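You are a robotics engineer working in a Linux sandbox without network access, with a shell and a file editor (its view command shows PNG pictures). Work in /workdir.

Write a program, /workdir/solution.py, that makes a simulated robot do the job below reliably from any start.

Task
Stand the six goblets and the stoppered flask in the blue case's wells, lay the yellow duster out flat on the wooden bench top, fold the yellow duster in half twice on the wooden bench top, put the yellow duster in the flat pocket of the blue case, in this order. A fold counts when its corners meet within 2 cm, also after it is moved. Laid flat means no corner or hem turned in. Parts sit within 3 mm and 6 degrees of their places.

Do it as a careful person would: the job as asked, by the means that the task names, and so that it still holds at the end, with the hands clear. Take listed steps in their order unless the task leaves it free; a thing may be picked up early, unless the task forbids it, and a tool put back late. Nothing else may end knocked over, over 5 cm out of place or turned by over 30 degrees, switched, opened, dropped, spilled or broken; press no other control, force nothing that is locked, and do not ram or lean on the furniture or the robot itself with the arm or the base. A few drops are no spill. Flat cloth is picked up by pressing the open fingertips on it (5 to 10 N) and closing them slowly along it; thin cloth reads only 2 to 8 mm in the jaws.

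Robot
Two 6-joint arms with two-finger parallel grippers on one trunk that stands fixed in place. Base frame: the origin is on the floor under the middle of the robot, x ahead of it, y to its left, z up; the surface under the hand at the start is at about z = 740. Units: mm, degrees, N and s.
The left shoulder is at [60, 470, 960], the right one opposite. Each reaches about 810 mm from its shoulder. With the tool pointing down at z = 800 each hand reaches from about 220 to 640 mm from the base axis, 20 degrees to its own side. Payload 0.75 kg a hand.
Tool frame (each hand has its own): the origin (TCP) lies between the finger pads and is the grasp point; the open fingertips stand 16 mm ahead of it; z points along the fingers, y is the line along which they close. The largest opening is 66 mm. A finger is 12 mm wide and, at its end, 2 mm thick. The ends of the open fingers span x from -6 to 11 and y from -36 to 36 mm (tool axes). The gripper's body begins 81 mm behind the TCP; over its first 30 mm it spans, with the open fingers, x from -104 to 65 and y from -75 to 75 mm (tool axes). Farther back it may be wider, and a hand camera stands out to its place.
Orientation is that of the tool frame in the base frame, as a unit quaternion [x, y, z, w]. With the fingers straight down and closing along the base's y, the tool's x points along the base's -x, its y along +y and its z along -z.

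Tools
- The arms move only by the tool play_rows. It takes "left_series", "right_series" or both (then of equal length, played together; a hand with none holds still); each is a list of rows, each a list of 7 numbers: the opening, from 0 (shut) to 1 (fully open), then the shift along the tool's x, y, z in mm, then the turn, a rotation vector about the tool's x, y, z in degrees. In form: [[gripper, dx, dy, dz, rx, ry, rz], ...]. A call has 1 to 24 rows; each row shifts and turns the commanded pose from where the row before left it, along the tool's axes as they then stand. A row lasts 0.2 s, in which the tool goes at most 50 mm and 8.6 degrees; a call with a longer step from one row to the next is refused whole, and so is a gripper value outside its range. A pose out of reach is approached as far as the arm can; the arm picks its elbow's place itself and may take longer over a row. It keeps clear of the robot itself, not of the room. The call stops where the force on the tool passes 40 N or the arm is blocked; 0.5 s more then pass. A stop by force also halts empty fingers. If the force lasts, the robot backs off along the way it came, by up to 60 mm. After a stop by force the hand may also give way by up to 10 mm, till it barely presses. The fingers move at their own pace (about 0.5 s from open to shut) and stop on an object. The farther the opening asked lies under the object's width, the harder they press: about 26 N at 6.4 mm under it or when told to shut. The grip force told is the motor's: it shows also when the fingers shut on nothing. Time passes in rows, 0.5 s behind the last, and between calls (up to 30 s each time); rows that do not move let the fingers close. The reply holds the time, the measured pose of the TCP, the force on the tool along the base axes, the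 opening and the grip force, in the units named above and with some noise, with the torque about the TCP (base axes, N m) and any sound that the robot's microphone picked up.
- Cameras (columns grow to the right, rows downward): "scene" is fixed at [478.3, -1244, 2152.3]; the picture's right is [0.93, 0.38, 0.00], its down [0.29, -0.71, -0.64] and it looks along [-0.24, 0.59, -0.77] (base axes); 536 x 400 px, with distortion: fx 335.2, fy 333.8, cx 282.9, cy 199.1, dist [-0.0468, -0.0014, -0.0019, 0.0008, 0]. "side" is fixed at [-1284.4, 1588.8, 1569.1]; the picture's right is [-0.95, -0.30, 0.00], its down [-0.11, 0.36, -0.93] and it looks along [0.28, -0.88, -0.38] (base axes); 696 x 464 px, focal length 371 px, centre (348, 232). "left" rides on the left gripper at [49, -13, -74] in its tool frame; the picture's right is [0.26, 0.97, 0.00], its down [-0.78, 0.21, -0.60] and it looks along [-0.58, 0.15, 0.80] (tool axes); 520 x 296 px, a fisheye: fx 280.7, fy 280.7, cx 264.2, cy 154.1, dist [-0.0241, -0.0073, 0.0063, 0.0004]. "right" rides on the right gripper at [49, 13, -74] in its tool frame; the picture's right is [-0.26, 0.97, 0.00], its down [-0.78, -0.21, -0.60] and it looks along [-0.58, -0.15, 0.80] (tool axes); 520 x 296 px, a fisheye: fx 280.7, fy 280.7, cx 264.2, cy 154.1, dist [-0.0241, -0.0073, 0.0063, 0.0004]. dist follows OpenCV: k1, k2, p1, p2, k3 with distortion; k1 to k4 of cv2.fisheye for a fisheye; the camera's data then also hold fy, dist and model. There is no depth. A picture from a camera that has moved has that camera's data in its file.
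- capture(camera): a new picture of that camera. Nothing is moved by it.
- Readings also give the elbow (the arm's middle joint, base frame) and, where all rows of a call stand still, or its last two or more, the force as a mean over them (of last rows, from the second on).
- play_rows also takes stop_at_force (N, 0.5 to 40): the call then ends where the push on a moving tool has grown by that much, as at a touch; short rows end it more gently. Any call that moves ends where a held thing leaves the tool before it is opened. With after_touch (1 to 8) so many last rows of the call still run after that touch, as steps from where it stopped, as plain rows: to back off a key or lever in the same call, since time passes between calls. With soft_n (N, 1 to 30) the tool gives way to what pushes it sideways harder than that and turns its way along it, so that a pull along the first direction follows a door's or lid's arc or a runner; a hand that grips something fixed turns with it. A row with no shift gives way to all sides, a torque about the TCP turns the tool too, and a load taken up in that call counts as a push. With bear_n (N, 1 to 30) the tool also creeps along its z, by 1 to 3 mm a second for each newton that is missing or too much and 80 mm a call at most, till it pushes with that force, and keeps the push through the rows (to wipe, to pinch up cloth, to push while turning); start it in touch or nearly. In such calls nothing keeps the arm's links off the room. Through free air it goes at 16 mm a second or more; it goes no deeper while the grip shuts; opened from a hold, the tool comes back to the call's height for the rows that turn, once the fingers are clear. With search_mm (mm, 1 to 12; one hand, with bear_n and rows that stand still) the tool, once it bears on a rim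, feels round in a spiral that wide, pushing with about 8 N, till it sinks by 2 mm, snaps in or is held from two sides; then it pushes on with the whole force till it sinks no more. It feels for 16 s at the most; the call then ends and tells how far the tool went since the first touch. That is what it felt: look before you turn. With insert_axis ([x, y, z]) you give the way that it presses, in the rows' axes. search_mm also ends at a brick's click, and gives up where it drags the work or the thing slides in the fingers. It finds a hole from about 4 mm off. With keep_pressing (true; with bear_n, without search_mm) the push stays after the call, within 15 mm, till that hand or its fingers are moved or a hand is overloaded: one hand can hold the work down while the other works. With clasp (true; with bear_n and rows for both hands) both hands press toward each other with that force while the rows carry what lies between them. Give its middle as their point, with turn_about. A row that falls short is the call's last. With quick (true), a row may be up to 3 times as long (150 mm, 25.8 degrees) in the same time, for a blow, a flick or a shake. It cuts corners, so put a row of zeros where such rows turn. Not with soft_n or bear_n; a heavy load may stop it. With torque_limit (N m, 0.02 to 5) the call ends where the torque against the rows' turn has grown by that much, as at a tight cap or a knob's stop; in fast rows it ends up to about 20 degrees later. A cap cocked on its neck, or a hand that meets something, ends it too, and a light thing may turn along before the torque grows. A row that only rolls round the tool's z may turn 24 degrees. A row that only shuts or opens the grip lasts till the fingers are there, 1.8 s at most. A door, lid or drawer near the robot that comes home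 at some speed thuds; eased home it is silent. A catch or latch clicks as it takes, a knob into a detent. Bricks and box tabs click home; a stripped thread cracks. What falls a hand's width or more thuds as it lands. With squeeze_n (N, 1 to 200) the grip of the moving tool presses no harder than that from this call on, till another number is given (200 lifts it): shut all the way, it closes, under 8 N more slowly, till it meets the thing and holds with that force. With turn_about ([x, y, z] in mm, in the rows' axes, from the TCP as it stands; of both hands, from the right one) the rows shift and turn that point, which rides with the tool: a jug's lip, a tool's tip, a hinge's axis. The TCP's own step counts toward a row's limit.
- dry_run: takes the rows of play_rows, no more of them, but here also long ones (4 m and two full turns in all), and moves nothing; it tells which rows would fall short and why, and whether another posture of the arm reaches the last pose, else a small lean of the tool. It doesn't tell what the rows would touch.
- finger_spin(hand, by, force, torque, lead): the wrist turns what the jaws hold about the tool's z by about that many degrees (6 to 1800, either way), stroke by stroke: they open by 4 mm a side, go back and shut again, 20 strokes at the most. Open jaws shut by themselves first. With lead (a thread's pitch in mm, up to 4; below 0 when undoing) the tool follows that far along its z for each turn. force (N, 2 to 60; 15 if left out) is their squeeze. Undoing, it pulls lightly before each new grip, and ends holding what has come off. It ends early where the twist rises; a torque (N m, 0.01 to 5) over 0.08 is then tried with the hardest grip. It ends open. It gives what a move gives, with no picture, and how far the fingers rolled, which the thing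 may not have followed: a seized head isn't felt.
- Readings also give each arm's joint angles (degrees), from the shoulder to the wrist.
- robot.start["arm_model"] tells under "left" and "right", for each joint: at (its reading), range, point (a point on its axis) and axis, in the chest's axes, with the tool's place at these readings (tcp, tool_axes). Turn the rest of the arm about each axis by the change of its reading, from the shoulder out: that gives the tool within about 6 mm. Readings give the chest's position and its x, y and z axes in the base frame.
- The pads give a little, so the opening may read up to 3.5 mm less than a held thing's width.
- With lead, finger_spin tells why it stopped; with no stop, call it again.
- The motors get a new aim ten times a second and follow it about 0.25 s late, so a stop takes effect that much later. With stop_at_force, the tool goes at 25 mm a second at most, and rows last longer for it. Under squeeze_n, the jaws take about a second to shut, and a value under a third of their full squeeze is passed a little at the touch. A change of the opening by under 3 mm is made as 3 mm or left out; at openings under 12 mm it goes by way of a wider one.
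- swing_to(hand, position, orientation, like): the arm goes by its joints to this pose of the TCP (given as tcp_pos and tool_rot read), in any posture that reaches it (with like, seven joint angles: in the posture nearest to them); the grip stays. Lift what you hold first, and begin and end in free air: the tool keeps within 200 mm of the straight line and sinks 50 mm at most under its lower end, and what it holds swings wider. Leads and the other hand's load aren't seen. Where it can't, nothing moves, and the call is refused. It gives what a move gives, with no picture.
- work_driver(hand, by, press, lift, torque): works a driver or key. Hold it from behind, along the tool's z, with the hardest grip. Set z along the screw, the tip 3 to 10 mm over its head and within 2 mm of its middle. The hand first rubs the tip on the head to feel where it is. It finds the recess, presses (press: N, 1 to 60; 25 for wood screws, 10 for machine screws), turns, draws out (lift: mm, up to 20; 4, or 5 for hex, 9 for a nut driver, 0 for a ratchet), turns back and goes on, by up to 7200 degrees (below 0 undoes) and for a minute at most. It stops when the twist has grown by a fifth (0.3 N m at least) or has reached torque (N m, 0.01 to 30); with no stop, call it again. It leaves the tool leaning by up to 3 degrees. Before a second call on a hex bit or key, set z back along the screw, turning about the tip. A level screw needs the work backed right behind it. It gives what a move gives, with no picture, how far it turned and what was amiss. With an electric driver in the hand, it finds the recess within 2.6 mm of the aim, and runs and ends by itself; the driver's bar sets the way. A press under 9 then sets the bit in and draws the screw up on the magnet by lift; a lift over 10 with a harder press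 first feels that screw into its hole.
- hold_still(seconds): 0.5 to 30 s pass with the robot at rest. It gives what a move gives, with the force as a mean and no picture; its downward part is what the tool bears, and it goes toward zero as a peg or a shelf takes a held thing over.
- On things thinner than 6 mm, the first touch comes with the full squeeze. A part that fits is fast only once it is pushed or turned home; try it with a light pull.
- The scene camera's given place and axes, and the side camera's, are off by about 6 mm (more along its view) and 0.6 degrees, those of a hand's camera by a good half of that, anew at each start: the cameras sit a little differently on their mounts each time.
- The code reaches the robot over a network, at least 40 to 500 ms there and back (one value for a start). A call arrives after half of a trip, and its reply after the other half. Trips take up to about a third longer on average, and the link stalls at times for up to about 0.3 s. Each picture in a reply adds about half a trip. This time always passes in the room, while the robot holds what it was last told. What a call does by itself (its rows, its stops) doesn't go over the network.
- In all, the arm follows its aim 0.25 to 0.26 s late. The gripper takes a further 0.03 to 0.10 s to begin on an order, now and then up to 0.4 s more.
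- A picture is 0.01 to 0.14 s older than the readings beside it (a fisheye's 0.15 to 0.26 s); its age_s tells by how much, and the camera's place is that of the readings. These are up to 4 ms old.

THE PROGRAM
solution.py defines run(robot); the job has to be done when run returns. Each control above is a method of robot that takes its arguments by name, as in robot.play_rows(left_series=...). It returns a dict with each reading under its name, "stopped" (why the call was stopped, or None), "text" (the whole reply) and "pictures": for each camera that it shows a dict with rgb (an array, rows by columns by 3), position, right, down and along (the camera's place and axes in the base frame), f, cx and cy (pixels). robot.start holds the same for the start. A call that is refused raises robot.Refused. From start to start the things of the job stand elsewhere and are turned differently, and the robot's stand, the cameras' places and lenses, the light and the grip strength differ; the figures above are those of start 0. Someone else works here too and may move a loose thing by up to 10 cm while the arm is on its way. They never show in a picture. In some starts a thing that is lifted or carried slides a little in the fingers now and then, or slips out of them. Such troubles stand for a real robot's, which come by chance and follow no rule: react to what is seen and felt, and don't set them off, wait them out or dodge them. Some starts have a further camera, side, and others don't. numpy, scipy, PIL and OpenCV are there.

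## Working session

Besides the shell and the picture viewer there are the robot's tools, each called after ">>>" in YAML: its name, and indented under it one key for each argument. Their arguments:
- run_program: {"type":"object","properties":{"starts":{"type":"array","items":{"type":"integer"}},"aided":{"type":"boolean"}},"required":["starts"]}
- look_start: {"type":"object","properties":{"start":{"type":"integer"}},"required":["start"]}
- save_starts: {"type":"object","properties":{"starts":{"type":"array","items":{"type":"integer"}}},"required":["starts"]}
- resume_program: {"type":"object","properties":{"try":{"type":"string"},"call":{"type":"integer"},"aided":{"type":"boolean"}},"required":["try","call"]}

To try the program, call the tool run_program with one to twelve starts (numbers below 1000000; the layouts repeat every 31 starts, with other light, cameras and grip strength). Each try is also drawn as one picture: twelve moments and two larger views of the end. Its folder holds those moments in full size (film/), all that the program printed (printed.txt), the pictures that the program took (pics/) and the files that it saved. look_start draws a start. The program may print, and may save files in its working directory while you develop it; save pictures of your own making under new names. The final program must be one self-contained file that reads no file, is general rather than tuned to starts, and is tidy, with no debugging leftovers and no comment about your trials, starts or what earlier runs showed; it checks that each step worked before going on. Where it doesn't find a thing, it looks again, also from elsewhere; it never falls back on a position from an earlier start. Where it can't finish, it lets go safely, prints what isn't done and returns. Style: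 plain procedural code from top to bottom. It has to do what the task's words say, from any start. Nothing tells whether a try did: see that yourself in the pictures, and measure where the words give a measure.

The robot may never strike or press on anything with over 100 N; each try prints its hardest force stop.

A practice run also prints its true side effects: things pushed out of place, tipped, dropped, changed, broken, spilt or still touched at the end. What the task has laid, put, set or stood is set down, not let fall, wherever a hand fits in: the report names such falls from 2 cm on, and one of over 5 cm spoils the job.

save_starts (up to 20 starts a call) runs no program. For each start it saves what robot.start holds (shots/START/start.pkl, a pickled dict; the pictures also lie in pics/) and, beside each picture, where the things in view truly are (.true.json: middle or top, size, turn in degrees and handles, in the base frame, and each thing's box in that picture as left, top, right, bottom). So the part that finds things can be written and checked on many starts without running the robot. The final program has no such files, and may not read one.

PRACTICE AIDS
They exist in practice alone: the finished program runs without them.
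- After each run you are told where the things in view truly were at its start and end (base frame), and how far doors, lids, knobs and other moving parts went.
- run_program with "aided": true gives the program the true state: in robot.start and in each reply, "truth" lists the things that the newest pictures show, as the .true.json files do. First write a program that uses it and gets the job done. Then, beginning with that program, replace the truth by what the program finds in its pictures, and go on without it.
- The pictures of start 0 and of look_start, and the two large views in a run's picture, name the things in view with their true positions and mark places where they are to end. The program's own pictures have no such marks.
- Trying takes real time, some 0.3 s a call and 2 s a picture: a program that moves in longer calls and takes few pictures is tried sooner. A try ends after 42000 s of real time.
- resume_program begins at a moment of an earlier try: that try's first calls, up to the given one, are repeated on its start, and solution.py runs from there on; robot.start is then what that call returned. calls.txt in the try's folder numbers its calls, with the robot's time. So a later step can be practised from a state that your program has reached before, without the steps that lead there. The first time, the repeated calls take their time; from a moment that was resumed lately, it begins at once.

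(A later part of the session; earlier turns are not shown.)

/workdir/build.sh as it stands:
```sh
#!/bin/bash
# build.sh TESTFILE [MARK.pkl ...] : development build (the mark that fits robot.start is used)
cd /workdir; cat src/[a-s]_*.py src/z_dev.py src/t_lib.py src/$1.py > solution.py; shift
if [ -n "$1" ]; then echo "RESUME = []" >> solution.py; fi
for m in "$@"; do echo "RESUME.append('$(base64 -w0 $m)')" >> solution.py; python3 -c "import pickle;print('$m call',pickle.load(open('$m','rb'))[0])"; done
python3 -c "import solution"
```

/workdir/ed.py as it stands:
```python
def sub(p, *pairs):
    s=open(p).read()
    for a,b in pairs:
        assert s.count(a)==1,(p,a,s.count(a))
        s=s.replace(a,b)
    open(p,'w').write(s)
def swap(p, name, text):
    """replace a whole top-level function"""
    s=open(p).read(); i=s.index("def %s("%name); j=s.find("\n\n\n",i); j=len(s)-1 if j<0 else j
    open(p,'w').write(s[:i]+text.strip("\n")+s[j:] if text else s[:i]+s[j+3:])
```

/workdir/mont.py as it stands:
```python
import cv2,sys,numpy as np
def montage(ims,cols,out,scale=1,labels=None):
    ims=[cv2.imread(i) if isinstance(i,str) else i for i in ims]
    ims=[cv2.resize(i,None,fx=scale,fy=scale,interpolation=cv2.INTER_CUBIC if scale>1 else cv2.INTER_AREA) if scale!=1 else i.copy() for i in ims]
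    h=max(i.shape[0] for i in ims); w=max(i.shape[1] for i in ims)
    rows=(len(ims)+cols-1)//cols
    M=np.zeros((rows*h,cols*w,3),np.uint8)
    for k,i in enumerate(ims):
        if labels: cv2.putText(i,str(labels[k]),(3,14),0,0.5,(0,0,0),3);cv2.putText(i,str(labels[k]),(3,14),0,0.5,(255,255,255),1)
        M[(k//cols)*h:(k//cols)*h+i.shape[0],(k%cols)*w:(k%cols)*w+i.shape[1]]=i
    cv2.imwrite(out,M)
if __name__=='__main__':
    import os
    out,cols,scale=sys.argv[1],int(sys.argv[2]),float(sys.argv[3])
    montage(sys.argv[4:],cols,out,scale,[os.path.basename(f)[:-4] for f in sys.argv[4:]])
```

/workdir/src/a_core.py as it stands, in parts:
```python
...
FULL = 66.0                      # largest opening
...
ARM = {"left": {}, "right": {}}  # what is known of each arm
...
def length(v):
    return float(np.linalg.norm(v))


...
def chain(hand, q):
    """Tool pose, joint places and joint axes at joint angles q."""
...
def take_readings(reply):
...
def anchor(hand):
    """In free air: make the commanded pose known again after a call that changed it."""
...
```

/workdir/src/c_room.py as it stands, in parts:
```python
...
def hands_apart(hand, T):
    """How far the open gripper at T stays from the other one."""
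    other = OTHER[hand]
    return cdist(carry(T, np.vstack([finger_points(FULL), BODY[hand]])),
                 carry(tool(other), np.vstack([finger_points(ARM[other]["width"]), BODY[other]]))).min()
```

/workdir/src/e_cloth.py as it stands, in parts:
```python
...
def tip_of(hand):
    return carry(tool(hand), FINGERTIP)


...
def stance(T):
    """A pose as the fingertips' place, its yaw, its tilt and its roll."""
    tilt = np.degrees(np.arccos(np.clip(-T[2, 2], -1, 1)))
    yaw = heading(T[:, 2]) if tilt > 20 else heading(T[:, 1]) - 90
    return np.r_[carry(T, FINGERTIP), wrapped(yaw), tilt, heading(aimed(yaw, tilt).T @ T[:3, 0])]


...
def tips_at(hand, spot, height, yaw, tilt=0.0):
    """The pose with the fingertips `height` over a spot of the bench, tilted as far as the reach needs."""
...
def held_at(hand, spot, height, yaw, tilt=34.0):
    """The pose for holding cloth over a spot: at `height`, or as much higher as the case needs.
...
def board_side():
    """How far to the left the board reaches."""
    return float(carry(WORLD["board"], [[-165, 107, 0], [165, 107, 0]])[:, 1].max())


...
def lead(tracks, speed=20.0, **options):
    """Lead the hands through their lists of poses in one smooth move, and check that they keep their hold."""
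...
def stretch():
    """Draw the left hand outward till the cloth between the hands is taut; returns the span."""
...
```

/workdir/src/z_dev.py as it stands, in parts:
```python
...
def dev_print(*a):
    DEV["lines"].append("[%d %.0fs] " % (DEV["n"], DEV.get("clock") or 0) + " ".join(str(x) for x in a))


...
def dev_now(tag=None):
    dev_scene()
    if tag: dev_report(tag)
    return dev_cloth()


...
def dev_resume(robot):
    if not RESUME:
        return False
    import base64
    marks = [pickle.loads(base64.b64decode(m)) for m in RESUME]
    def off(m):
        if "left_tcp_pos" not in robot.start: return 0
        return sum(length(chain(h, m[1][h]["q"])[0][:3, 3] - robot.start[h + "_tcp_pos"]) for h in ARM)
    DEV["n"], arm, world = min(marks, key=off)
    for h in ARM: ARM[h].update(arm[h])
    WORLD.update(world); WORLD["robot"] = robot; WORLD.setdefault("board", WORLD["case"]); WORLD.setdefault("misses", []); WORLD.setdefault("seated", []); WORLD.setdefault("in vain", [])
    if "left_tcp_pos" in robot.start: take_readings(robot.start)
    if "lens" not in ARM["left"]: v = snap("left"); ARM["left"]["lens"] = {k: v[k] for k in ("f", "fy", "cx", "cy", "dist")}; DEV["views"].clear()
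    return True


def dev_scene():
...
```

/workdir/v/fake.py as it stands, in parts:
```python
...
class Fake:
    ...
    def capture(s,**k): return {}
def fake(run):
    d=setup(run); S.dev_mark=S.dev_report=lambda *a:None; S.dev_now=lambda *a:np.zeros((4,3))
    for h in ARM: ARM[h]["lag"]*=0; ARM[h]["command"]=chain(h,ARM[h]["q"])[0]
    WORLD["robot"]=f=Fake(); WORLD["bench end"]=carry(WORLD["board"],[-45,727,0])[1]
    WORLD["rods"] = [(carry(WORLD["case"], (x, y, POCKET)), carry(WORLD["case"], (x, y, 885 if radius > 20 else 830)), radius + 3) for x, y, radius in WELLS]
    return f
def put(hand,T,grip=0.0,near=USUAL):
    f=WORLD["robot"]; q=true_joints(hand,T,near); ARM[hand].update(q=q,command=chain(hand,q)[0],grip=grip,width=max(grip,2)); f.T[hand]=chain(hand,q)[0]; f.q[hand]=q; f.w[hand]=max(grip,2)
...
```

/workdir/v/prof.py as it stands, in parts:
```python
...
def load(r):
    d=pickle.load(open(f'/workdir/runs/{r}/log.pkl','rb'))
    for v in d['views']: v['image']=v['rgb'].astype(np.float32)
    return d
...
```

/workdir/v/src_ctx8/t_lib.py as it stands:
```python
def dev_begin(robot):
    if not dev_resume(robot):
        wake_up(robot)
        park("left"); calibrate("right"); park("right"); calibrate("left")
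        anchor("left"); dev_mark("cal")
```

View /workdir/runs/061_start13/film.png

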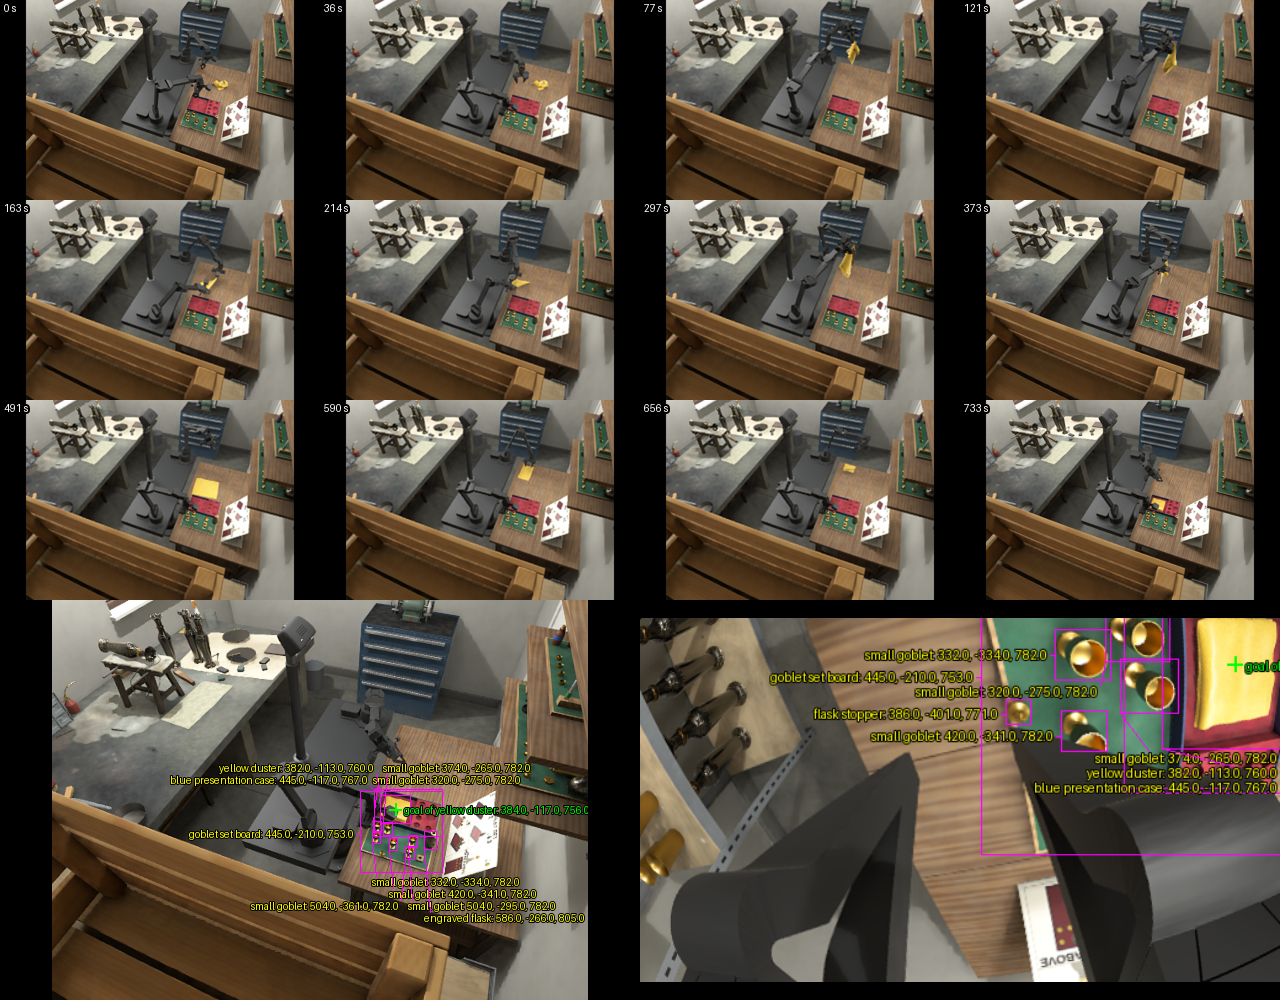

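```bash
cd /workdir
grep MARK runs/061_start*/log.txt; ls runs/061_start*/*.pkl; cat src/t_lib.py; grep -n "^def " src/a_core.py src/b_see.py src/c_room.py | cut -c1-150; ls runs/061_start3/pics | head -5; python3 -c "
import pickle
for s in (3,13): print(s, list(pickle.load(open('shots/%d/start.pkl'%s,'rb'))['pictures']))"
```

```text
runs/061_start13/log.txt:[27 37s] MARK cal call 27
runs/061_start13/log.txt:[77 142s] MARK diagonal call 77
runs/061_start13/log.txt:[161 327s] MARK diagonal call 161
runs/061_start13/log.txt:[223 470s] MARK flat call 223
runs/061_start13/log.txt:[232 491s] MARK placed call 232
runs/061_start13/log.txt:[252 530s] MARK fold1up call 252
runs/061_start13/log.txt:[260 549s] MARK fold1 call 260
runs/061_start13/log.txt:[290 615s] MARK atend2 call 290
runs/061_start13/log.txt:[302 640s] MARK fold2 call 302
runs/061_start13/log.txt:[328 687s] MARK atend4 call 328
runs/061_start13/log.txt:[343 732s] MARK packed call 343
runs/061_start3/log.txt:[29 49s] MARK cal call 29
runs/061_start3/log.txt:[79 168s] MARK diagonal call 79
runs/061_start3/log.txt:[215 521s] MARK diagonal call 215
runs/061_start13/log.pkl
runs/061_start13/mark_atend2.pkl
runs/061_start13/mark_atend4.pkl
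runs/061_start13/mark_cal.pkl
runs/061_start13/mark_diagonal.pkl
runs/061_start13/mark_flat.pkl
runs/061_start13/mark_fold1.pkl
runs/061_start13/mark_fold1up.pkl
runs/061_start13/mark_fold2.pkl
runs/061_start13/mark_packed.pkl
runs/061_start13/mark_placed.pkl
runs/061_start3/log.pkl
runs/061_start3/mark_cal.pkl
runs/061_start3/mark_diagonal.pkl


def dev_begin(robot):
    if not dev_resume(robot):
        wake_up(robot)
        park("left"); calibrate("right"); park("right"); calibrate("left")
        anchor("left"); dev_mark("cal")
src/a_core.py:32:def turn(axis, angle):
src/a_core.py:41:def spin(vector):
src/a_core.py:45:def spin_of(R):
src/a_core.py:49:def pose(position, R=None):
src/a_core.py:57:def inverse(T):
src/a_core.py:61:def carry(T, points):
src/a_core.py:65:def shifted(T, shift):
src/a_core.py:69:def nudged(T, x):
src/a_core.py:74:def gap(A, B):
src/a_core.py:79:def unit(v):
src/a_core.py:84:def length(v):
src/a_core.py:88:def heading(v):
src/a_core.py:92:def toward(angle):
src/a_core.py:96:def wrapped(angle):
src/a_core.py:100:def aimed(yaw, tilt=0.0):
src/a_core.py:118:def shoulder(hand):
src/a_core.py:122:def bearing(hand, point):
src/a_core.py:126:def chain(hand, q):
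src/a_core.py:138:def joints_for(hand, T, near):
src/a_core.py:158:def gravity_load(hand, q):
src/a_core.py:170:def joint_errors(hand, q, errors):
src/a_core.py:174:def base_error(hand, errors):
src/a_core.py:179:def true_tool(hand, q):
src/a_core.py:184:def true_joints(hand, T, near):
src/a_core.py:194:def reachable(hand, T):
src/a_core.py:200:def raised(hand, T, height):
src/a_core.py:210:def mount(hand):
src/a_core.py:215:def tool(hand):
src/a_core.py:219:def camera_model(hand, q):
src/a_core.py:235:def fit_errors(hand):
src/a_core.py:252:def read_pose(reply, hand):
src/a_core.py:256:def take_readings(reply):
src/a_core.py:267:def wake_up(robot):
src/a_core.py:281:def lag_scale(hand, q):
src/a_core.py:286:def rows_between(A, B, grip):
src/a_core.py:295:def still_rows(hand, n):
src/a_core.py:299:def line(A, B, speed=30.0, n=None):
src/a_core.py:306:def joint_path(hand, poses, q=None):
src/a_core.py:318:def commands_for(hand, path):
src/a_core.py:336:def play(series, **options):
src/a_core.py:352:def follow(paths, rest=0, grips=None, **options):
src/a_core.py:375:def trace(hand, poses, **options):
src/a_core.py:382:def move(hand, T, speed=30.0, grip=None, **options):
src/a_core.py:389:def anchor(hand):
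src/a_core.py:406:def joint_line(hand, goal, q=None):
src/a_core.py:412:def go(hand, T, grip=None, **options):
src/a_core.py:426:def set_grip(hand, width, **options):
src/b_see.py:5:def told_camera(picture):
src/b_see.py:10:def project(view, points, T=None):
src/b_see.py:21:def rays(view, pixels):
src/b_see.py:33:def on_level(view, pixels, z):
src/b_see.py:39:def sample(image, pixels, outside=0.0):
src/b_see.py:48:def level_grid(x0, x1, y0, y1, z, step):
src/b_see.py:53:def chroma(colour):
src/b_see.py:58:def disk(radius):
src/b_see.py:62:def grown(mask, radius):
src/b_see.py:66:def finger_mask(views):
src/b_see.py:79:def snap(hand):
src/b_see.py:102:def case_edges(eye, board):
src/b_see.py:138:def edge_normals(view, T, points, tangents, normals):
src/b_see.py:146:def profiles(image, at, n, offsets):
src/b_see.py:153:def best_steps(slope, merit, offsets):
src/b_see.py:163:def inside(view, pixels, margin=3):
src/b_see.py:168:def find_case_edges(view, T, reach):
src/b_see.py:191:def pixel_slopes(view, T, points, n):
src/b_see.py:197:def track_case(view, guess, doubt):
src/b_see.py:219:def match_case(view):
src/b_see.py:244:def fix_view(view, guess=None):
src/b_see.py:260:def follow_case(view, spread):
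src/b_see.py:276:def look(hand):
src/b_see.py:280:def viewing_pose(hand, target, yaw, tilt, distance):
src/b_see.py:287:def park(hand):
src/b_see.py:291:def recentre(hand):
src/b_see.py:303:def calibrate(hand):
src/c_room.py:9:def box_shell(low, high, step=9.0):
src/c_room.py:15:def gripper_body(hand):
src/c_room.py:27:def finger_points(width):
src/c_room.py:37:def box_distance(points, low, high):
src/c_room.py:42:def rod_distance(points, a, b, radius):
src/c_room.py:51:def case_distance(points):
src/c_room.py:62:def clearance(hand, T, width, rods=None):
src/c_room.py:74:def hands_apart(hand, T):
000_left.json
000_left.png
000_right.json
000_right.png
000_scene.json
3 ['scene', 'right', 'left', 'side']
13 ['scene', 'right', 'left', 'side']
```

```bash
cd /workdir && sed -n 215,428p src/a_core.py
```

```text
def tool(hand):
    return true_tool(hand, ARM[hand]["q"])


def camera_model(hand, q):
    """The camera's pose at q, and how it changes with each of the arm's errors."""
    errors = ARM[hand]["errors"]
    B = base_error(hand, errors)
    T, places, axes = chain(hand, q + joint_errors(hand, q, errors))
    T, places, axes = B @ T, carry(B, places), axes @ B[:3, :3].T
    C = T @ mount(hand)
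    J = np.zeros((6, 22))
    J[:3, :3] = np.eye(3)
    J[:, 3:6] = np.vstack([np.radians(np.cross(np.eye(3), C[:3, 3] - shoulder(hand))).T, np.eye(3)])
    J[:, 6:12] = np.vstack([np.radians(np.cross(axes, C[:3, 3] - places)).T, axes.T])
    J[:, 12:16] = J[:, 7:11] * gravity_load(hand, q)[1:5]
    J[:3, 16:19] = J[3:, 19:] = T[:3, :3]
    return C, J


def fit_errors(hand):
    """Fit the arm's errors to all camera poses measured so far."""
    arm = ARM[hand]
    for _ in range(3 if len(arm["sightings"]) < 8 else 1):
        H, b = arm["prior"].copy(), arm["prior"] @ (arm["prior_mean"] - arm["errors"])
        for q, seen, weight in arm["sightings"]:
            C, J = camera_model(hand, q)
            miss = gap(seen, C)
            trust = 1.0 if len(arm["sightings"]) < 6 else 1 / (1 + miss @ weight @ miss / 30)
            H += trust * J.T @ weight @ J
            b += trust * J.T @ weight @ miss
        arm["doubt"] = np.linalg.inv(H)
        arm["errors"] = arm["errors"] + arm["doubt"] @ b


# ---------------------------------------------------------------- moving

def read_pose(reply, hand):
    return pose(reply[hand + "_tcp_pos"], Rotation.from_quat(reply[hand + "_tool_rot"]).as_matrix())


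def take_readings(reply):
    for hand, arm in ARM.items():
        told = np.array(reply[hand + "_joint angles"])[[0, 1, 3, 4, 5, 6]]
        q = joints_for(hand, read_pose(reply, hand), told)
        arm["q"] = q if q is not None and np.abs(q - told).max() < 1.0 else told
        arm["width"] = reply[hand + "_grip_width"]
        arm["torque"] = np.array(reply[hand + "_torque"])  #DEV
        arm["force"] = np.array(reply.get(hand + "_mean force", reply[hand + "_contact_force"]))
    return reply


def wake_up(robot):
    WORLD.clear()
    WORLD.update({"robot": robot, "misses": [], "seated": [], "in vain": []})
    take_readings(robot.start)
    for hand, arm in ARM.items():
        s = SIDE[hand]
        arm.update(errors=np.zeros(22), prior_mean=np.zeros(22), prior=np.diag(ERROR_SPREAD ** -2.0),
                   doubt=np.diag(ERROR_SPREAD ** 2), sightings=[], grip=FULL, anchored=False,
                   command=read_pose(robot.start, hand),
                   lag=np.array([[0.15, -0.02, -0.15, 0.15, 0.15, 0.15],
                                 [-0.15, -0.22, -1.0, -0.15, -0.15, -0.15]]))
        arm["mount"] = inverse(arm["command"]) @ told_camera(robot.start["pictures"][hand])


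def lag_scale(hand, q):
    """The shoulder's friction grows with its load."""
    return np.array([1, max(gravity_load(hand, q)[1], 2.0), 1, 1, 1, 1])


def rows_between(A, B, grip):
    step = inverse(A) @ B
    rotation = spin_of(step[:3, :3])
    n = int(max(1, np.ceil(length(step[:3, 3]) / 49), np.ceil(length(rotation) / 8.5)))
    part = spin(rotation / n)
    shifts = [np.linalg.matrix_power(part.T, k) @ step[:3, 3] / n for k in range(n)]
    return [[grip / FULL, *map(float, s), *map(float, rotation / n)] for s in shifts]


def still_rows(hand, n):
    return [[ARM[hand]["grip"] / FULL, 0, 0, 0, 0, 0, 0] for _ in range(n)]


def line(A, B, speed=30.0, n=None):
    """Poses from A (left out) to B, at most `speed` mm apart."""
    d = gap(B, A)
    n = n or int(max(1, np.ceil(length(d[:3]) / speed), np.ceil(length(d[3:]) / min(7.0, speed / 3))))
    return [nudged(A, d * k / n) for k in range(1, n + 1)]


def joint_path(hand, poses, q=None):
    """Motor angles along a path of true poses; None if the arm cannot follow it."""
    q, path = ARM[hand]["q"] if q is None else q, []
    for T in poses:
        new = true_joints(hand, T, q)
        if new is None or np.abs(new - q).max() > 60:
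            return None
        q = new
        path.append(q)
    return path


def commands_for(hand, path):
    """Commanded poses that lead the joints along a path, each ahead by its friction."""
    arm = ARM[hand]
    at = arm["q"].copy()
    aim = joints_for(hand, arm["command"], at)
    aim = at.copy() if aim is None else aim
    commands, travel = [], np.zeros(6)
    for q in path:
        step = q - at
        moves = np.abs(step) > 0.06
        lag = np.where(step > 0, arm["lag"][0], arm["lag"][1]) * lag_scale(hand, q)
        aim = np.where(moves, q + lag, aim)
        travel = np.where(moves, np.where(step * travel > 0, travel, 0) + step, travel)
        at = np.where(moves, q, at)
        commands.append(chain(hand, aim)[0])
    return commands, aim, travel


def play(series, **options):
    """Play rows for one or both hands. Returns the reason if they were cut short."""
    count = len(next(iter(series.values())))
    for first in range(0, count, 24):
        parts = {hand + "_series": rows[first:first + 24] for hand, rows in series.items()}
        reply = take_readings(WORLD["robot"].play_rows(**parts, **options))
        why = reply["stopped"] or ("out of reach" if "out of reach" in reply["text"] else None)
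        if why or "bear_n" in options:
            for hand in series:
                ARM[hand].update(command=chain(hand, ARM[hand]["q"])[0], anchored=False)
        if why:
            dev_print("stopped:", why)  #DEV
            return why
    return None


def follow(paths, rest=0, grips=None, **options):
    """Lead one or both hands along paths of motor angles of equal length."""
    plans = {hand: commands_for(hand, path) for hand, path in paths.items()}
    series = {hand: [] for hand in paths}
    for k in range(len(next(iter(paths.values())))):
        for hand in paths if grips is not None else ():
            ARM[hand]["grip"] = float(grips[k])
        steps = {hand: rows_between(ARM[hand]["command"], plans[hand][0][k], ARM[hand]["grip"])
                 for hand in paths}
        most = max(len(rows) for rows in steps.values())
        for hand, rows in steps.items():
            series[hand] += rows + still_rows(hand, most - len(rows))
            ARM[hand]["command"] = plans[hand][0][k]
    why = play({hand: rows + still_rows(hand, rest) for hand, rows in series.items()}, **options)
    for hand, (_, aim, travel) in plans.items():
        arm = ARM[hand]
        if arm["anchored"] and not options:
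            seen = (aim - arm["q"]) / lag_scale(hand, arm["q"])
            for k, moved in enumerate((travel > 1.5, travel < -1.5)):
                arm["lag"][k] += 0.2 * moved * np.clip(seen - arm["lag"][k], -0.3, 0.3)
    return why


def trace(hand, poses, **options):
    path = joint_path(hand, poses)
    if path is None:
        raise GiveUp("a move of the %s hand is out of its reach" % hand)
    return follow({hand: path}, **options)


def move(hand, T, speed=30.0, grip=None, **options):
    """Move the tool in a straight line to the true pose T."""
    if grip is not None:
        ARM[hand]["grip"] = float(grip)
    return trace(hand, line(tool(hand), T, speed), **options)


def anchor(hand):
    """In free air: make the commanded pose known again after a call that changed it."""
    arm = ARM[hand]
    if arm["anchored"]:
        return
    T = chain(hand, arm["q"] + arm["lag"].mean(0) * lag_scale(hand, arm["q"]))[0]
    q = arm["q"]
    try:
        take_readings(WORLD["robot"].swing_to(
            hand=hand, position=T[:3, 3].tolist(), orientation=Rotation.from_matrix(T[:3, :3]).as_quat().tolist(),
            like=[float(a) for a in (q[0], q[1], 0, q[2], q[3], q[4], q[5])]))
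    except WORLD["robot"].Refused as refusal:
        dev_print("anchor refused", refusal)  #DEV
        return
    arm.update(command=T, anchored=True)


def joint_line(hand, goal, q=None):
    q = ARM[hand]["q"] if q is None else q
    n = int(max(1, np.ceil(np.max(np.abs(goal - q) / [4, 4, 5, 7, 7, 7]))))
    return [q + (goal - q) * k / n for k in range(1, n + 1)]


def go(hand, T, grip=None, **options):
    """Move through free air to T: straight if the arm can, else by its joints."""
    anchor(hand)
    if grip is not None:
        ARM[hand]["grip"] = float(grip)
    goal = true_joints(hand, T, USUAL)
    if goal is None:
        raise GiveUp("a pose of the %s hand is out of its reach" % hand)
    path = joint_path(hand, line(tool(hand), T, 38.0))
    if path is None or np.abs(path[-1] - goal).max() > 1:
        path = joint_line(hand, goal)
    return follow({hand: path}, **options)


def set_grip(hand, width, **options):
    ARM[hand]["grip"] = float(width)
    return play({hand: still_rows(hand, 2)}, **options)
```

```bash
cd /workdir && python3 - <<'E'
from ed import *
sub('src/z_dev.py', ('''    if "left_tcp_pos" in robot.start: take_readings(robot.start)
''','''    if "left_tcp_pos" in robot.start:
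        take_readings(robot.start)
        for h in ARM:
            if np.abs(ARM[h]["q"] - arm[h]["q"]).max() > 0.5: ARM[h].update(anchored=False, command=chain(h, ARM[h]["q"])[0], grip=0.0 if ARM[h]["width"] < 10 else FULL); anchor(h)
'''))
E
cat > src/t_sling.py <<'E'

def sling(span, x=420, height=400, tilt=60):
    y = board_side() + 170
    return {"right": held_at("right", (x, y - span / 2), height, 88, tilt), "left": tips_at("left", (x, y + span / 2), height, -90, tilt)}


def main(robot):
    dev_begin(robot)
    stretch()
    for tilt, spans in ((60, (320, 270, 220, 170, 120, 70)), (88, (70, 170, 270, 320, 170)), (40, (170, 320, 170))):
        for span in spans:
            lead({h: [T] for h, T in sling(span, tilt=tilt).items()}, speed=14, rest=4)
            c = dev_now()
            if span in (320, 170, 70): robot.capture(camera="side")
            low = c[np.argsort(c[:, 2])[:2]] - (tip_of("left") + tip_of("right")) / 2
            dev_print("tilt", tilt, "span", span, "low", low.round().tolist(), "apart", round(length(low[0] - low[1])))
E
./build.sh t_sling runs/061_start13/mark_diagonal.pkl runs/061_start3/mark_diagonal.pkl; cd v; cat fake.py; cat > r24.py <<'E'
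from fake import *
for run in ('061_start3','061_start13'):
  f=fake(run); print(run,'bs',round(board_side()))
  for tilt in (40,60,88):
    for s in (320,170,70):
      P=S.sling(s,tilt=tilt)
      if any(T is None for T in P.values()): print(tilt,s,'none',[T is None for T in P.values()]); continue
      put('right',P['right']); put('left',P['left']); print(tilt,s,round(hands_apart('left',P['left'])),stance(P['right']).round(),ARM['left']['q'].round())
E
python3 r24.py
```

```text
runs/061_start13/mark_diagonal.pkl call 161
runs/061_start3/mark_diagonal.pkl call 215
from t1 import *
class Fake:
    class Refused(Exception): pass
    def __init__(s): s.T={h:chain(h,ARM[h]["q"])[0] for h in ARM}; s.q={h:ARM[h]["q"].copy() for h in ARM}; s.w={h:ARM[h]["width"] for h in ARM}; s.least=999; s.rows=0
    def reply(s):
        r=dict(stopped=None,text="")
        for h in ARM:
            q=s.q[h]; r[h+"_tcp_pos"]=s.T[h][:3,3]; r[h+"_tool_rot"]=Rotation.from_matrix(s.T[h][:3,:3]).as_quat()
            r[h+"_joint angles"]=[q[0],q[1],0,*q[2:]]; r[h+"_grip_width"]=s.w[h]; r[h+"_torque"]=r[h+"_contact_force"]=np.zeros(3)
        return r
    def play_rows(s,**k):
        for i in range(max(len(k.get(h+"_series",[])) for h in ARM)):
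            if i%2: s.apart=min(getattr(s,'apart',999),cdist(*[carry(true_tool(h,s.q[h]),np.vstack([finger_points(s.w[h]),BODY[h]])[::3]) for h in ARM]).min())
            for h,row in [(h,k[h+"_series"][i]) for h in ARM if h+"_series" in k]:
                s.T[h]=s.T[h]@pose(row[1:4],spin(row[4:])); q=joints_for(h,s.T[h],s.q[h]); s.rows+=1
                if q is None: print("  out of reach",h,s.T[h][:3,3].round()); continue
                if np.abs(q-s.q[h]).max()>40: print("  jump",h,s.q[h].round(),q.round())
                s.q[h]=q; s.w[h]=max(row[0]*66,2); s.least=min(s.least,clearance(h,true_tool(h,q),s.w[h]))
        return s.reply()
    def swing_to(s,hand,position,orientation,like):
        s.T[hand]=pose(position,Rotation.from_quat(orientation).as_matrix()); s.q[hand]=joints_for(hand,s.T[hand],s.q[hand]); return s.reply()
    def capture(s,**k): return {}
def fake(run):
    d=setup(run); S.dev_mark=S.dev_report=lambda *a:None; S.dev_now=lambda *a:np.zeros((4,3))
    for h in ARM: ARM[h]["lag"]*=0; ARM[h]["command"]=chain(h,ARM[h]["q"])[0]
    WORLD["robot"]=f=Fake(); WORLD["bench end"]=carry(WORLD["board"],[-45,727,0])[1]
    WORLD["rods"] = [(carry(WORLD["case"], (x, y, POCKET)), carry(WORLD["case"], (x, y, 885 if radius > 20 else 830)), radius + 3) for x, y, radius in WELLS]
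    return f
def put(hand,T,grip=0.0,near=USUAL):
    f=WORLD["robot"]; q=true_joints(hand,T,near); ARM[hand].update(q=q,command=chain(hand,q)[0],grip=grip,width=max(grip,2)); f.T[hand]=chain(hand,q)[0]; f.q[hand]=q; f.w[hand]=max(grip,2)
def attempt(name,fn):
    f=WORLD["robot"]; f.least=f.apart=999; f.rows=0
    try: fn(); print(name,"ok least",round(f.least),"apart",round(f.apart),"rows",f.rows)
    except (Mishap,GiveUp) as e: print(name,"FAILS",e,[l.strip()[-40:] for l in traceback.format_exc().splitlines() if "line" in l and "solution" in l])
061_start3 bs 88
40 320 316 [ 420.   98. 1140.   82.   60.    0.] [-13.   3.  77.  40. 106. -94.]
40 170 168 [ 420.  173. 1140.   67.   74.    0.] [ -2.   1.  80.  40.  98. -85.]
40 70 none [True, False]
60 320 317 [ 420.   98. 1140.   82.   60.    0.] [ -20.    5.   86.   58.  107. -101.]
60 170 169 [ 420.  173. 1140.   67.   74.    0.] [ -9.   1.  90.  59.  97. -96.]
60 70 none [True, False]
88 320 321 [ 420.   98. 1140.   82.   88.    0.] [ -25.   10.   98.   79.  112. -111.]
88 170 182 [ 420.  173. 1210.   67.   88.    0.] [ -14.    5.  104.   83.  102. -111.]
88 70 none [True, False]
061_start13 bs -10
40 320 286 [ 420.    0. 1140.   81.   42.   -0.] [  3.  -0.  80.  38.  95. -85.]
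40 170 167 [ 420.   75. 1140.   85.   56.   -0.] [ 15.   2.  78.  37.  88. -75.]
40 70 71 [ 420.  125. 1140.   77.   64.    0.] [ 22.   5.  74.  35.  84. -69.]
60 320 317 [ 420.    0. 1140.   81.   60.   -0.] [ -5.  -1.  92.  58.  93. -97.]
60 170 168 [ 420.   75. 1140.   85.   60.   -0.] [  7.  -0.  92.  58.  83. -90.]
60 70 72 [ 420.  125. 1140.   77.   64.    0.] [ 15.   1.  90.  58.  76. -86.]
88 320 321 [ 420.    0. 1140.   81.   88.   -0.] [ -10.    4.  106.   83.   98. -113.]
88 170 172 [ 420.   75. 1140.   85.   88.   -0.] [   2.    3.  107.   87.   87. -113.]
88 70 75 [ 420.  125. 1140.   77.   88.   -0.] [  10.    4.  106.   90.   79. -112.]
```

```bash
cd /workdir && sed -i 's/    y = board_side() + 170$/    y = 130/; s/def sling(span, x=420/def sling(span, x=390/' src/t_sling.py && ./build.sh t_sling runs/061_start13/mark_diagonal.pkl runs/061_start3/mark_diagonal.pkl && cd v && python3 r24.py | cut -c1-70
```

```text
runs/061_start13/mark_diagonal.pkl call 161
runs/061_start3/mark_diagonal.pkl call 215
061_start3 bs 88
40 320 281 [ 390.  -30. 1140.   81.   40.   -0.] [  7.  -5.  86.  39. 
40 170 149 [ 390.   45. 1140.   85.   46.   -0.] [ 20.  -1.  82.  37. 
40 70 71 [ 390.   95. 1140.   88.   56.    0.] [ 27.   3.  77.  35.  8
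60 320 317 [ 390.  -30. 1140.   81.   60.    0.] [ -1.  -6.  98.  59. 
60 170 168 [ 390.   45. 1140.   85.   60.   -0.] [ 12.  -4.  96.  59. 
60 70 72 [ 390.   95. 1140.   88.   60.   -0.] [ 20.  -2.  93.  58.  7
88 320 321 [ 390.  -30. 1140.   81.   88.   -0.] [  -6.   -2.  113.   
88 170 172 [ 390.   45. 1140.   85.   88.    0.] [   7.   -2.  113.   
88 70 76 [ 390.   95. 1140.   88.   88.   -0.] [  15.    0.  111.   93
061_start13 bs -10
40 320 281 [ 390.  -30. 1140.   81.   40.   -0.] [  9.  -5.  87.  38. 
40 170 149 [ 390.   45. 1140.   85.   46.   -0.] [ 21.  -2.  83.  35. 
40 70 71 [ 390.   95. 1140.   88.   58.   -0.] [ 28.   2.  78.  33.  8
60 320 317 [ 390.  -30. 1140.   81.   60.    0.] [ -0.  -7.  99.  58. 
60 170 168 [ 390.   45. 1140.   85.   60.   -0.] [ 13.  -5.  97.  58. 
60 70 72 [ 390.   95. 1140.   88.   60.   -0.] [ 21.  -2.  94.  57.  7
88 320 321 [ 390.  -30. 1140.   81.   88.   -0.] [  -6.   -2.  113.   
88 170 172 [ 390.   45. 1140.   85.   88.    0.] [   8.   -2.  113.   
88 70 76 [ 390.   95. 1140.   88.   88.   -0.] [  16.   -0.  111.   92
```

>>> resume_program:
  try: "061_start13"
  call: 77
  aided: true

```text
start 13: the program ran to its end; ended at 200 s after 45 calls; force stops 0; side effects: duster is still touched; picture: runs/062_start13/film.png
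truly, at the start (base frame, mm): small goblet middle [320.0, -275.0, 782.0], turned -90.0 degrees; small goblet middle [332.0, -334.0, 782.0], turned 93.0 degrees; small goblet middle [374.0, -265.0, 782.0], turned 101.0 degrees; small goblet middle [420.0, -341.0, 782.0], turned -163.0 degrees; small goblet middle [504.0, -295.0, 782.0], turned 19.0 degrees; small goblet middle [504.0, -361.0, 782.0], turned 126.0 degrees; engraved flask middle [586.0, -266.0, 805.0], turned 74.0 degrees; flask stopper middle [386.0, -401.0, 771.0], turned -123.0 degrees; yellow duster middle [555.0, 274.0, 757.0], its own corners [[447.0, 268.0, 741.0], [501.0, 313.0, 769.0], [649.0, 287.0, 741.0], [554.0, 190.0, 741.0]], 25% lying open; wooden bench top top [630.0, 10.0, 740.0], turned 90.0 degrees; flat pocket of the blue case top [385.0, -117.0, 756.0], turned 90.0 degrees; goblet set board middle [445.0, -210.0, 753.0], turned -90.0 degrees; blue presentation case middle [445.0, -117.0, 767.0], turned -90.0 degrees
truly, at the end (base frame, mm): small goblet middle [320.0, -275.0, 782.0], turned -90.0 degrees; small goblet middle [332.0, -334.0, 782.0], turned 93.0 degrees; small goblet middle [374.0, -265.0, 782.0], turned 101.0 degrees; small goblet middle [420.0, -341.0, 782.0], turned -163.0 degrees; small goblet middle [504.0, -295.0, 782.0], turned 19.0 degrees; small goblet middle [504.0, -361.0, 782.0], turned 126.0 degrees; engraved flask middle [586.0, -266.0, 805.0], turned 74.0 degrees; flask stopper middle [386.0, -401.0, 771.0], turned -123.0 degrees; yellow duster middle [392.0, 132.0, 1059.0], its own corners [[371.0, 110.0, 948.0], [388.0, 11.0, 1148.0], [400.0, 167.0, 943.0], [392.0, 233.0, 1116.0]], 20% lying open; wooden bench top top [630.0, 10.0, 740.0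], turned 90.0 degrees; flat pocket of the blue case top [385.0, -117.0, 756.0], turned 90.0 degrees; blue presentation case middle [445.0, -117.0, 767.0], turned -90.0 degrees
```

>>> resume_program:
  try: "061_start3"
  call: 79
  aided: true

```text
start 3: the program ran to its end; ended at 236 s after 44 calls; force stops 0; side effects: duster is still touched; picture: runs/063_start3/film.png
truly, at the start (base frame, mm): small goblet middle [522.0, -309.0, 782.0], turned 81.0 degrees; small goblet middle [310.0, -241.0, 782.0], turned -147.0 degrees; small goblet middle [375.0, -161.0, 782.0], turned -26.0 degrees; small goblet middle [423.0, -244.0, 782.0], turned -159.0 degrees; small goblet middle [484.0, -172.0, 782.0], turned -30.0 degrees; small goblet middle [450.0, -302.0, 782.0], turned -76.0 degrees; engraved flask middle [555.0, -175.0, 805.0], turned -90.0 degrees; flask stopper middle [511.0, -257.0, 771.0], turned 36.0 degrees; yellow duster middle [518.0, 335.0, 757.0], its own corners [[425.0, 293.0, 741.0], [437.0, 372.0, 741.0], [604.0, 340.0, 741.0], [515.0, 242.0, 741.0]], 29% lying open; wooden bench top top [630.0, 110.0, 740.0], turned 90.0 degrees; flat pocket of the blue case top [384.0, -17.0, 756.0], turned 90.0 degrees; goblet set board middle [445.0, -110.0, 753.0], turned -90.0 degrees; blue presentation case middle [445.0, -17.0, 767.0], turned -90.0 degrees
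truly, at the end (base frame, mm): small goblet middle [522.0, -309.0, 782.0], turned 81.0 degrees; small goblet middle [310.0, -241.0, 782.0], turned -147.0 degrees; small goblet middle [375.0, -161.0, 782.0], turned -26.0 degrees; small goblet middle [423.0, -244.0, 782.0], turned -159.0 degrees; small goblet middle [484.0, -172.0, 782.0], turned -30.0 degrees; small goblet middle [450.0, -302.0, 782.0], turned -76.0 degrees; engraved flask middle [555.0, -175.0, 805.0], turned -90.0 degrees; flask stopper middle [511.0, -257.0, 771.0], turned 36.0 degrees; yellow duster middle [391.0, 133.0, 1050.0], its own corners [[392.0, 248.0, 1128.0], [372.0, 142.0, 957.0], [390.0, 33.0, 1157.0], [389.0, 115.0, 925.0]], 13% lying open; wooden bench top top [630.0, 110.0, 740.0], turned 90.0 degrees; flat pocket of the blue case top [384.0, -17.0, 756.0], turned 90.0 degrees; blue presentation case middle [445.0, -17.0, 767.0], turned -90.0 degrees; goblet set board middle [445.0, -110.0, 753.0], turned -90.0 degrees
truly, parts that move: brown carton left bottom flap turns from 90 (shut) to 0 (open) degrees: 0 at the start, 0 to 0 on the way, 0 at the end; brown carton front bottom flap turns from 90 (shut) to 0 (open) degrees: 0 at the start, 0 to 0 on the way, 0 at the end
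```

```bash
cd /workdir; grep -h "tilt\|real\|File" runs/06[23]*/log.txt | cut -c1-150; ls runs/063_start3/pics | grep side | tr '\n' ' '
```

```text
[171 162s] tilt 60 span 320 low [[-10.0, 28.0, -164.0], [33.0, -10.0, -138.0]] apart 63
[173 164s] tilt 60 span 270 low [[7.0, 42.0, -178.0], [-3.0, -17.0, -168.0]] apart 61
[175 166s] tilt 60 span 220 low [[6.0, 46.0, -188.0], [-17.0, -19.0, -180.0]] apart 69
[178 168s] tilt 60 span 170 low [[7.0, 49.0, -191.0], [-24.0, -17.0, -187.0]] apart 73
[180 171s] tilt 60 span 120 low [[-18.0, -23.0, -194.0], [14.0, 53.0, -191.0]] apart 83
[183 173s] tilt 60 span 70 low [[-18.0, -33.0, -198.0], [7.0, 52.0, -191.0]] apart 89
[186 177s] tilt 88 span 70 low [[-19.0, -12.0, -198.0], [5.0, 46.0, -183.0]] apart 65
[189 180s] tilt 88 span 170 low [[-12.0, -18.0, -187.0], [-4.0, 51.0, -187.0]] apart 69
[191 182s] tilt 88 span 270 low [[-6.0, 45.0, -176.0], [-8.0, -17.0, -165.0]] apart 63
[194 185s] tilt 88 span 320 low [[-11.0, 37.0, -160.0], [22.0, -16.0, -135.0]] apart 67
[197 188s] tilt 88 span 170 low [[-23.0, -8.0, -185.0], [6.0, 56.0, -184.0]] apart 70
[200 192s] tilt 40 span 170 low [[0.0, 42.0, -198.0], [-23.0, -19.0, -190.0]] apart 66
[203 196s] tilt 40 span 320 low [[-4.0, 19.0, -168.0], [31.0, -11.0, -148.0]] apart 50
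[206 199s] tilt 40 span 170 low [[15.0, 38.0, -197.0], [-15.0, -19.0, -192.0]] apart 65
[206 199s] real time 221
[224 186s] tilt 60 span 320 low [[3.0, -10.0, -182.0], [7.0, 14.0, -138.0]] apart 50
[226 189s] tilt 60 span 270 low [[2.0, -12.0, -195.0], [-7.0, 14.0, -156.0]] apart 47
[228 192s] tilt 60 span 220 low [[-1.0, -10.0, -203.0], [-14.0, 15.0, -167.0]] apart 46
[231 195s] tilt 60 span 170 low [[-3.0, -9.0, -208.0], [-19.0, 14.0, -176.0]] apart 43
[233 198s] tilt 60 span 120 low [[1.0, -7.0, -210.0], [-23.0, 13.0, -180.0]] apart 43
[236 201s] tilt 60 span 70 low [[6.0, -4.0, -207.0], [-25.0, 9.0, -181.0]] apart 42
[239 206s] tilt 88 span 70 low [[1.0, 19.0, -201.0], [-28.0, 30.0, -171.0]] apart 43
[242 210s] tilt 88 span 170 low [[-8.0, -2.0, -204.0], [-23.0, 18.0, -169.0]] apart 43
[244 214s] tilt 88 span 270 low [[-5.0, -5.0, -190.0], [-8.0, 18.0, -152.0]] apart 45
[247 216s] tilt 88 span 320 low [[8.0, -8.0, -177.0], [10.0, 13.0, -135.0]] apart 47
[250 221s] tilt 88 span 170 low [[-3.0, -3.0, -205.0], [-15.0, 23.0, -172.0]] apart 44
[253 226s] tilt 40 span 170 low [[-3.0, -23.0, -214.0], [-16.0, 8.0, -183.0]] apart 46
[256 230s] tilt 40 span 320 low [[6.0, -13.0, -189.0], [3.0, 11.0, -146.0]] apart 49
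[259 235s] tilt 40 span 170 low [[-3.0, -19.0, -215.0], [-20.0, 9.0, -183.0]] apart 45
[259 235s] real time 289
112_side.json 112_side.png 119_side.json 119_side.png 124_side.json 124_side.png 127_side.json 127_side.png 130_side.json 130_side.png 135_side.json 135_side.png 138_side.json 138_side.png 141_side.json 141_side.png 144_side.json 144_side.png 147_side.json 147_side.png 
```

```bash
cd /workdir && cat maps.py; grep -h "glance view" runs/061_start*/log.txt; python3 - <<'E'
import pickle, numpy as np, cv2
ims=[]
for r in ('061_start13','061_start3'):
    d=pickle.load(open('runs/%s/log.pkl'%r,'rb'))
    for v in d['views']:
        if v.get('tag')=='glance' and v['call']<300: ims.append(d['shown'][v['id']])
d=pickle.load(open('runs/061_start3/log.pkl','rb'))
ims+= [d['shown'][25], d['shown'][32]]
im=np.vstack([np.hstack(ims[:3]),np.hstack(ims[3:6])])
cv2.imwrite('v/a.png',im[...,::-1])
E
```

```text
import pickle,numpy as np,cv2,sys
from mont import montage
# maps.py RUN[,RUN] cols scale [ids] : only the maps -> v/a.png
ims=[];lab=[]
for r in sys.argv[1].split(','):
    L=pickle.load(open('/workdir/runs/%s/log.pkl'%r,'rb')); S=L.get('shown') or {}
    ids=sorted(S) if len(sys.argv)<5 else [sorted(S)[int(i)] for i in sys.argv[4].split(',')]
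    for i in ids: ims.append(S[i][:,:,::-1].copy()); lab.append('%s %d'%(r[9:],i))
montage(ims,int(sys.argv[2]),'/workdir/v/a.png',float(sys.argv[3]),lab)
[89 171s] glance view 22 n 1 area 19607.0 open 0.41
[171 348s] glance view 35 n 1 area 28655.0 open 0.56
[342 731s] glance view 54 n 1 area 19438.0 open 0.26
[90 196s] glance view 23 n 1 area 28012.0 open 0.48
[225 546s] glance view 43 n 1 area 25390.0 open 0.43
```

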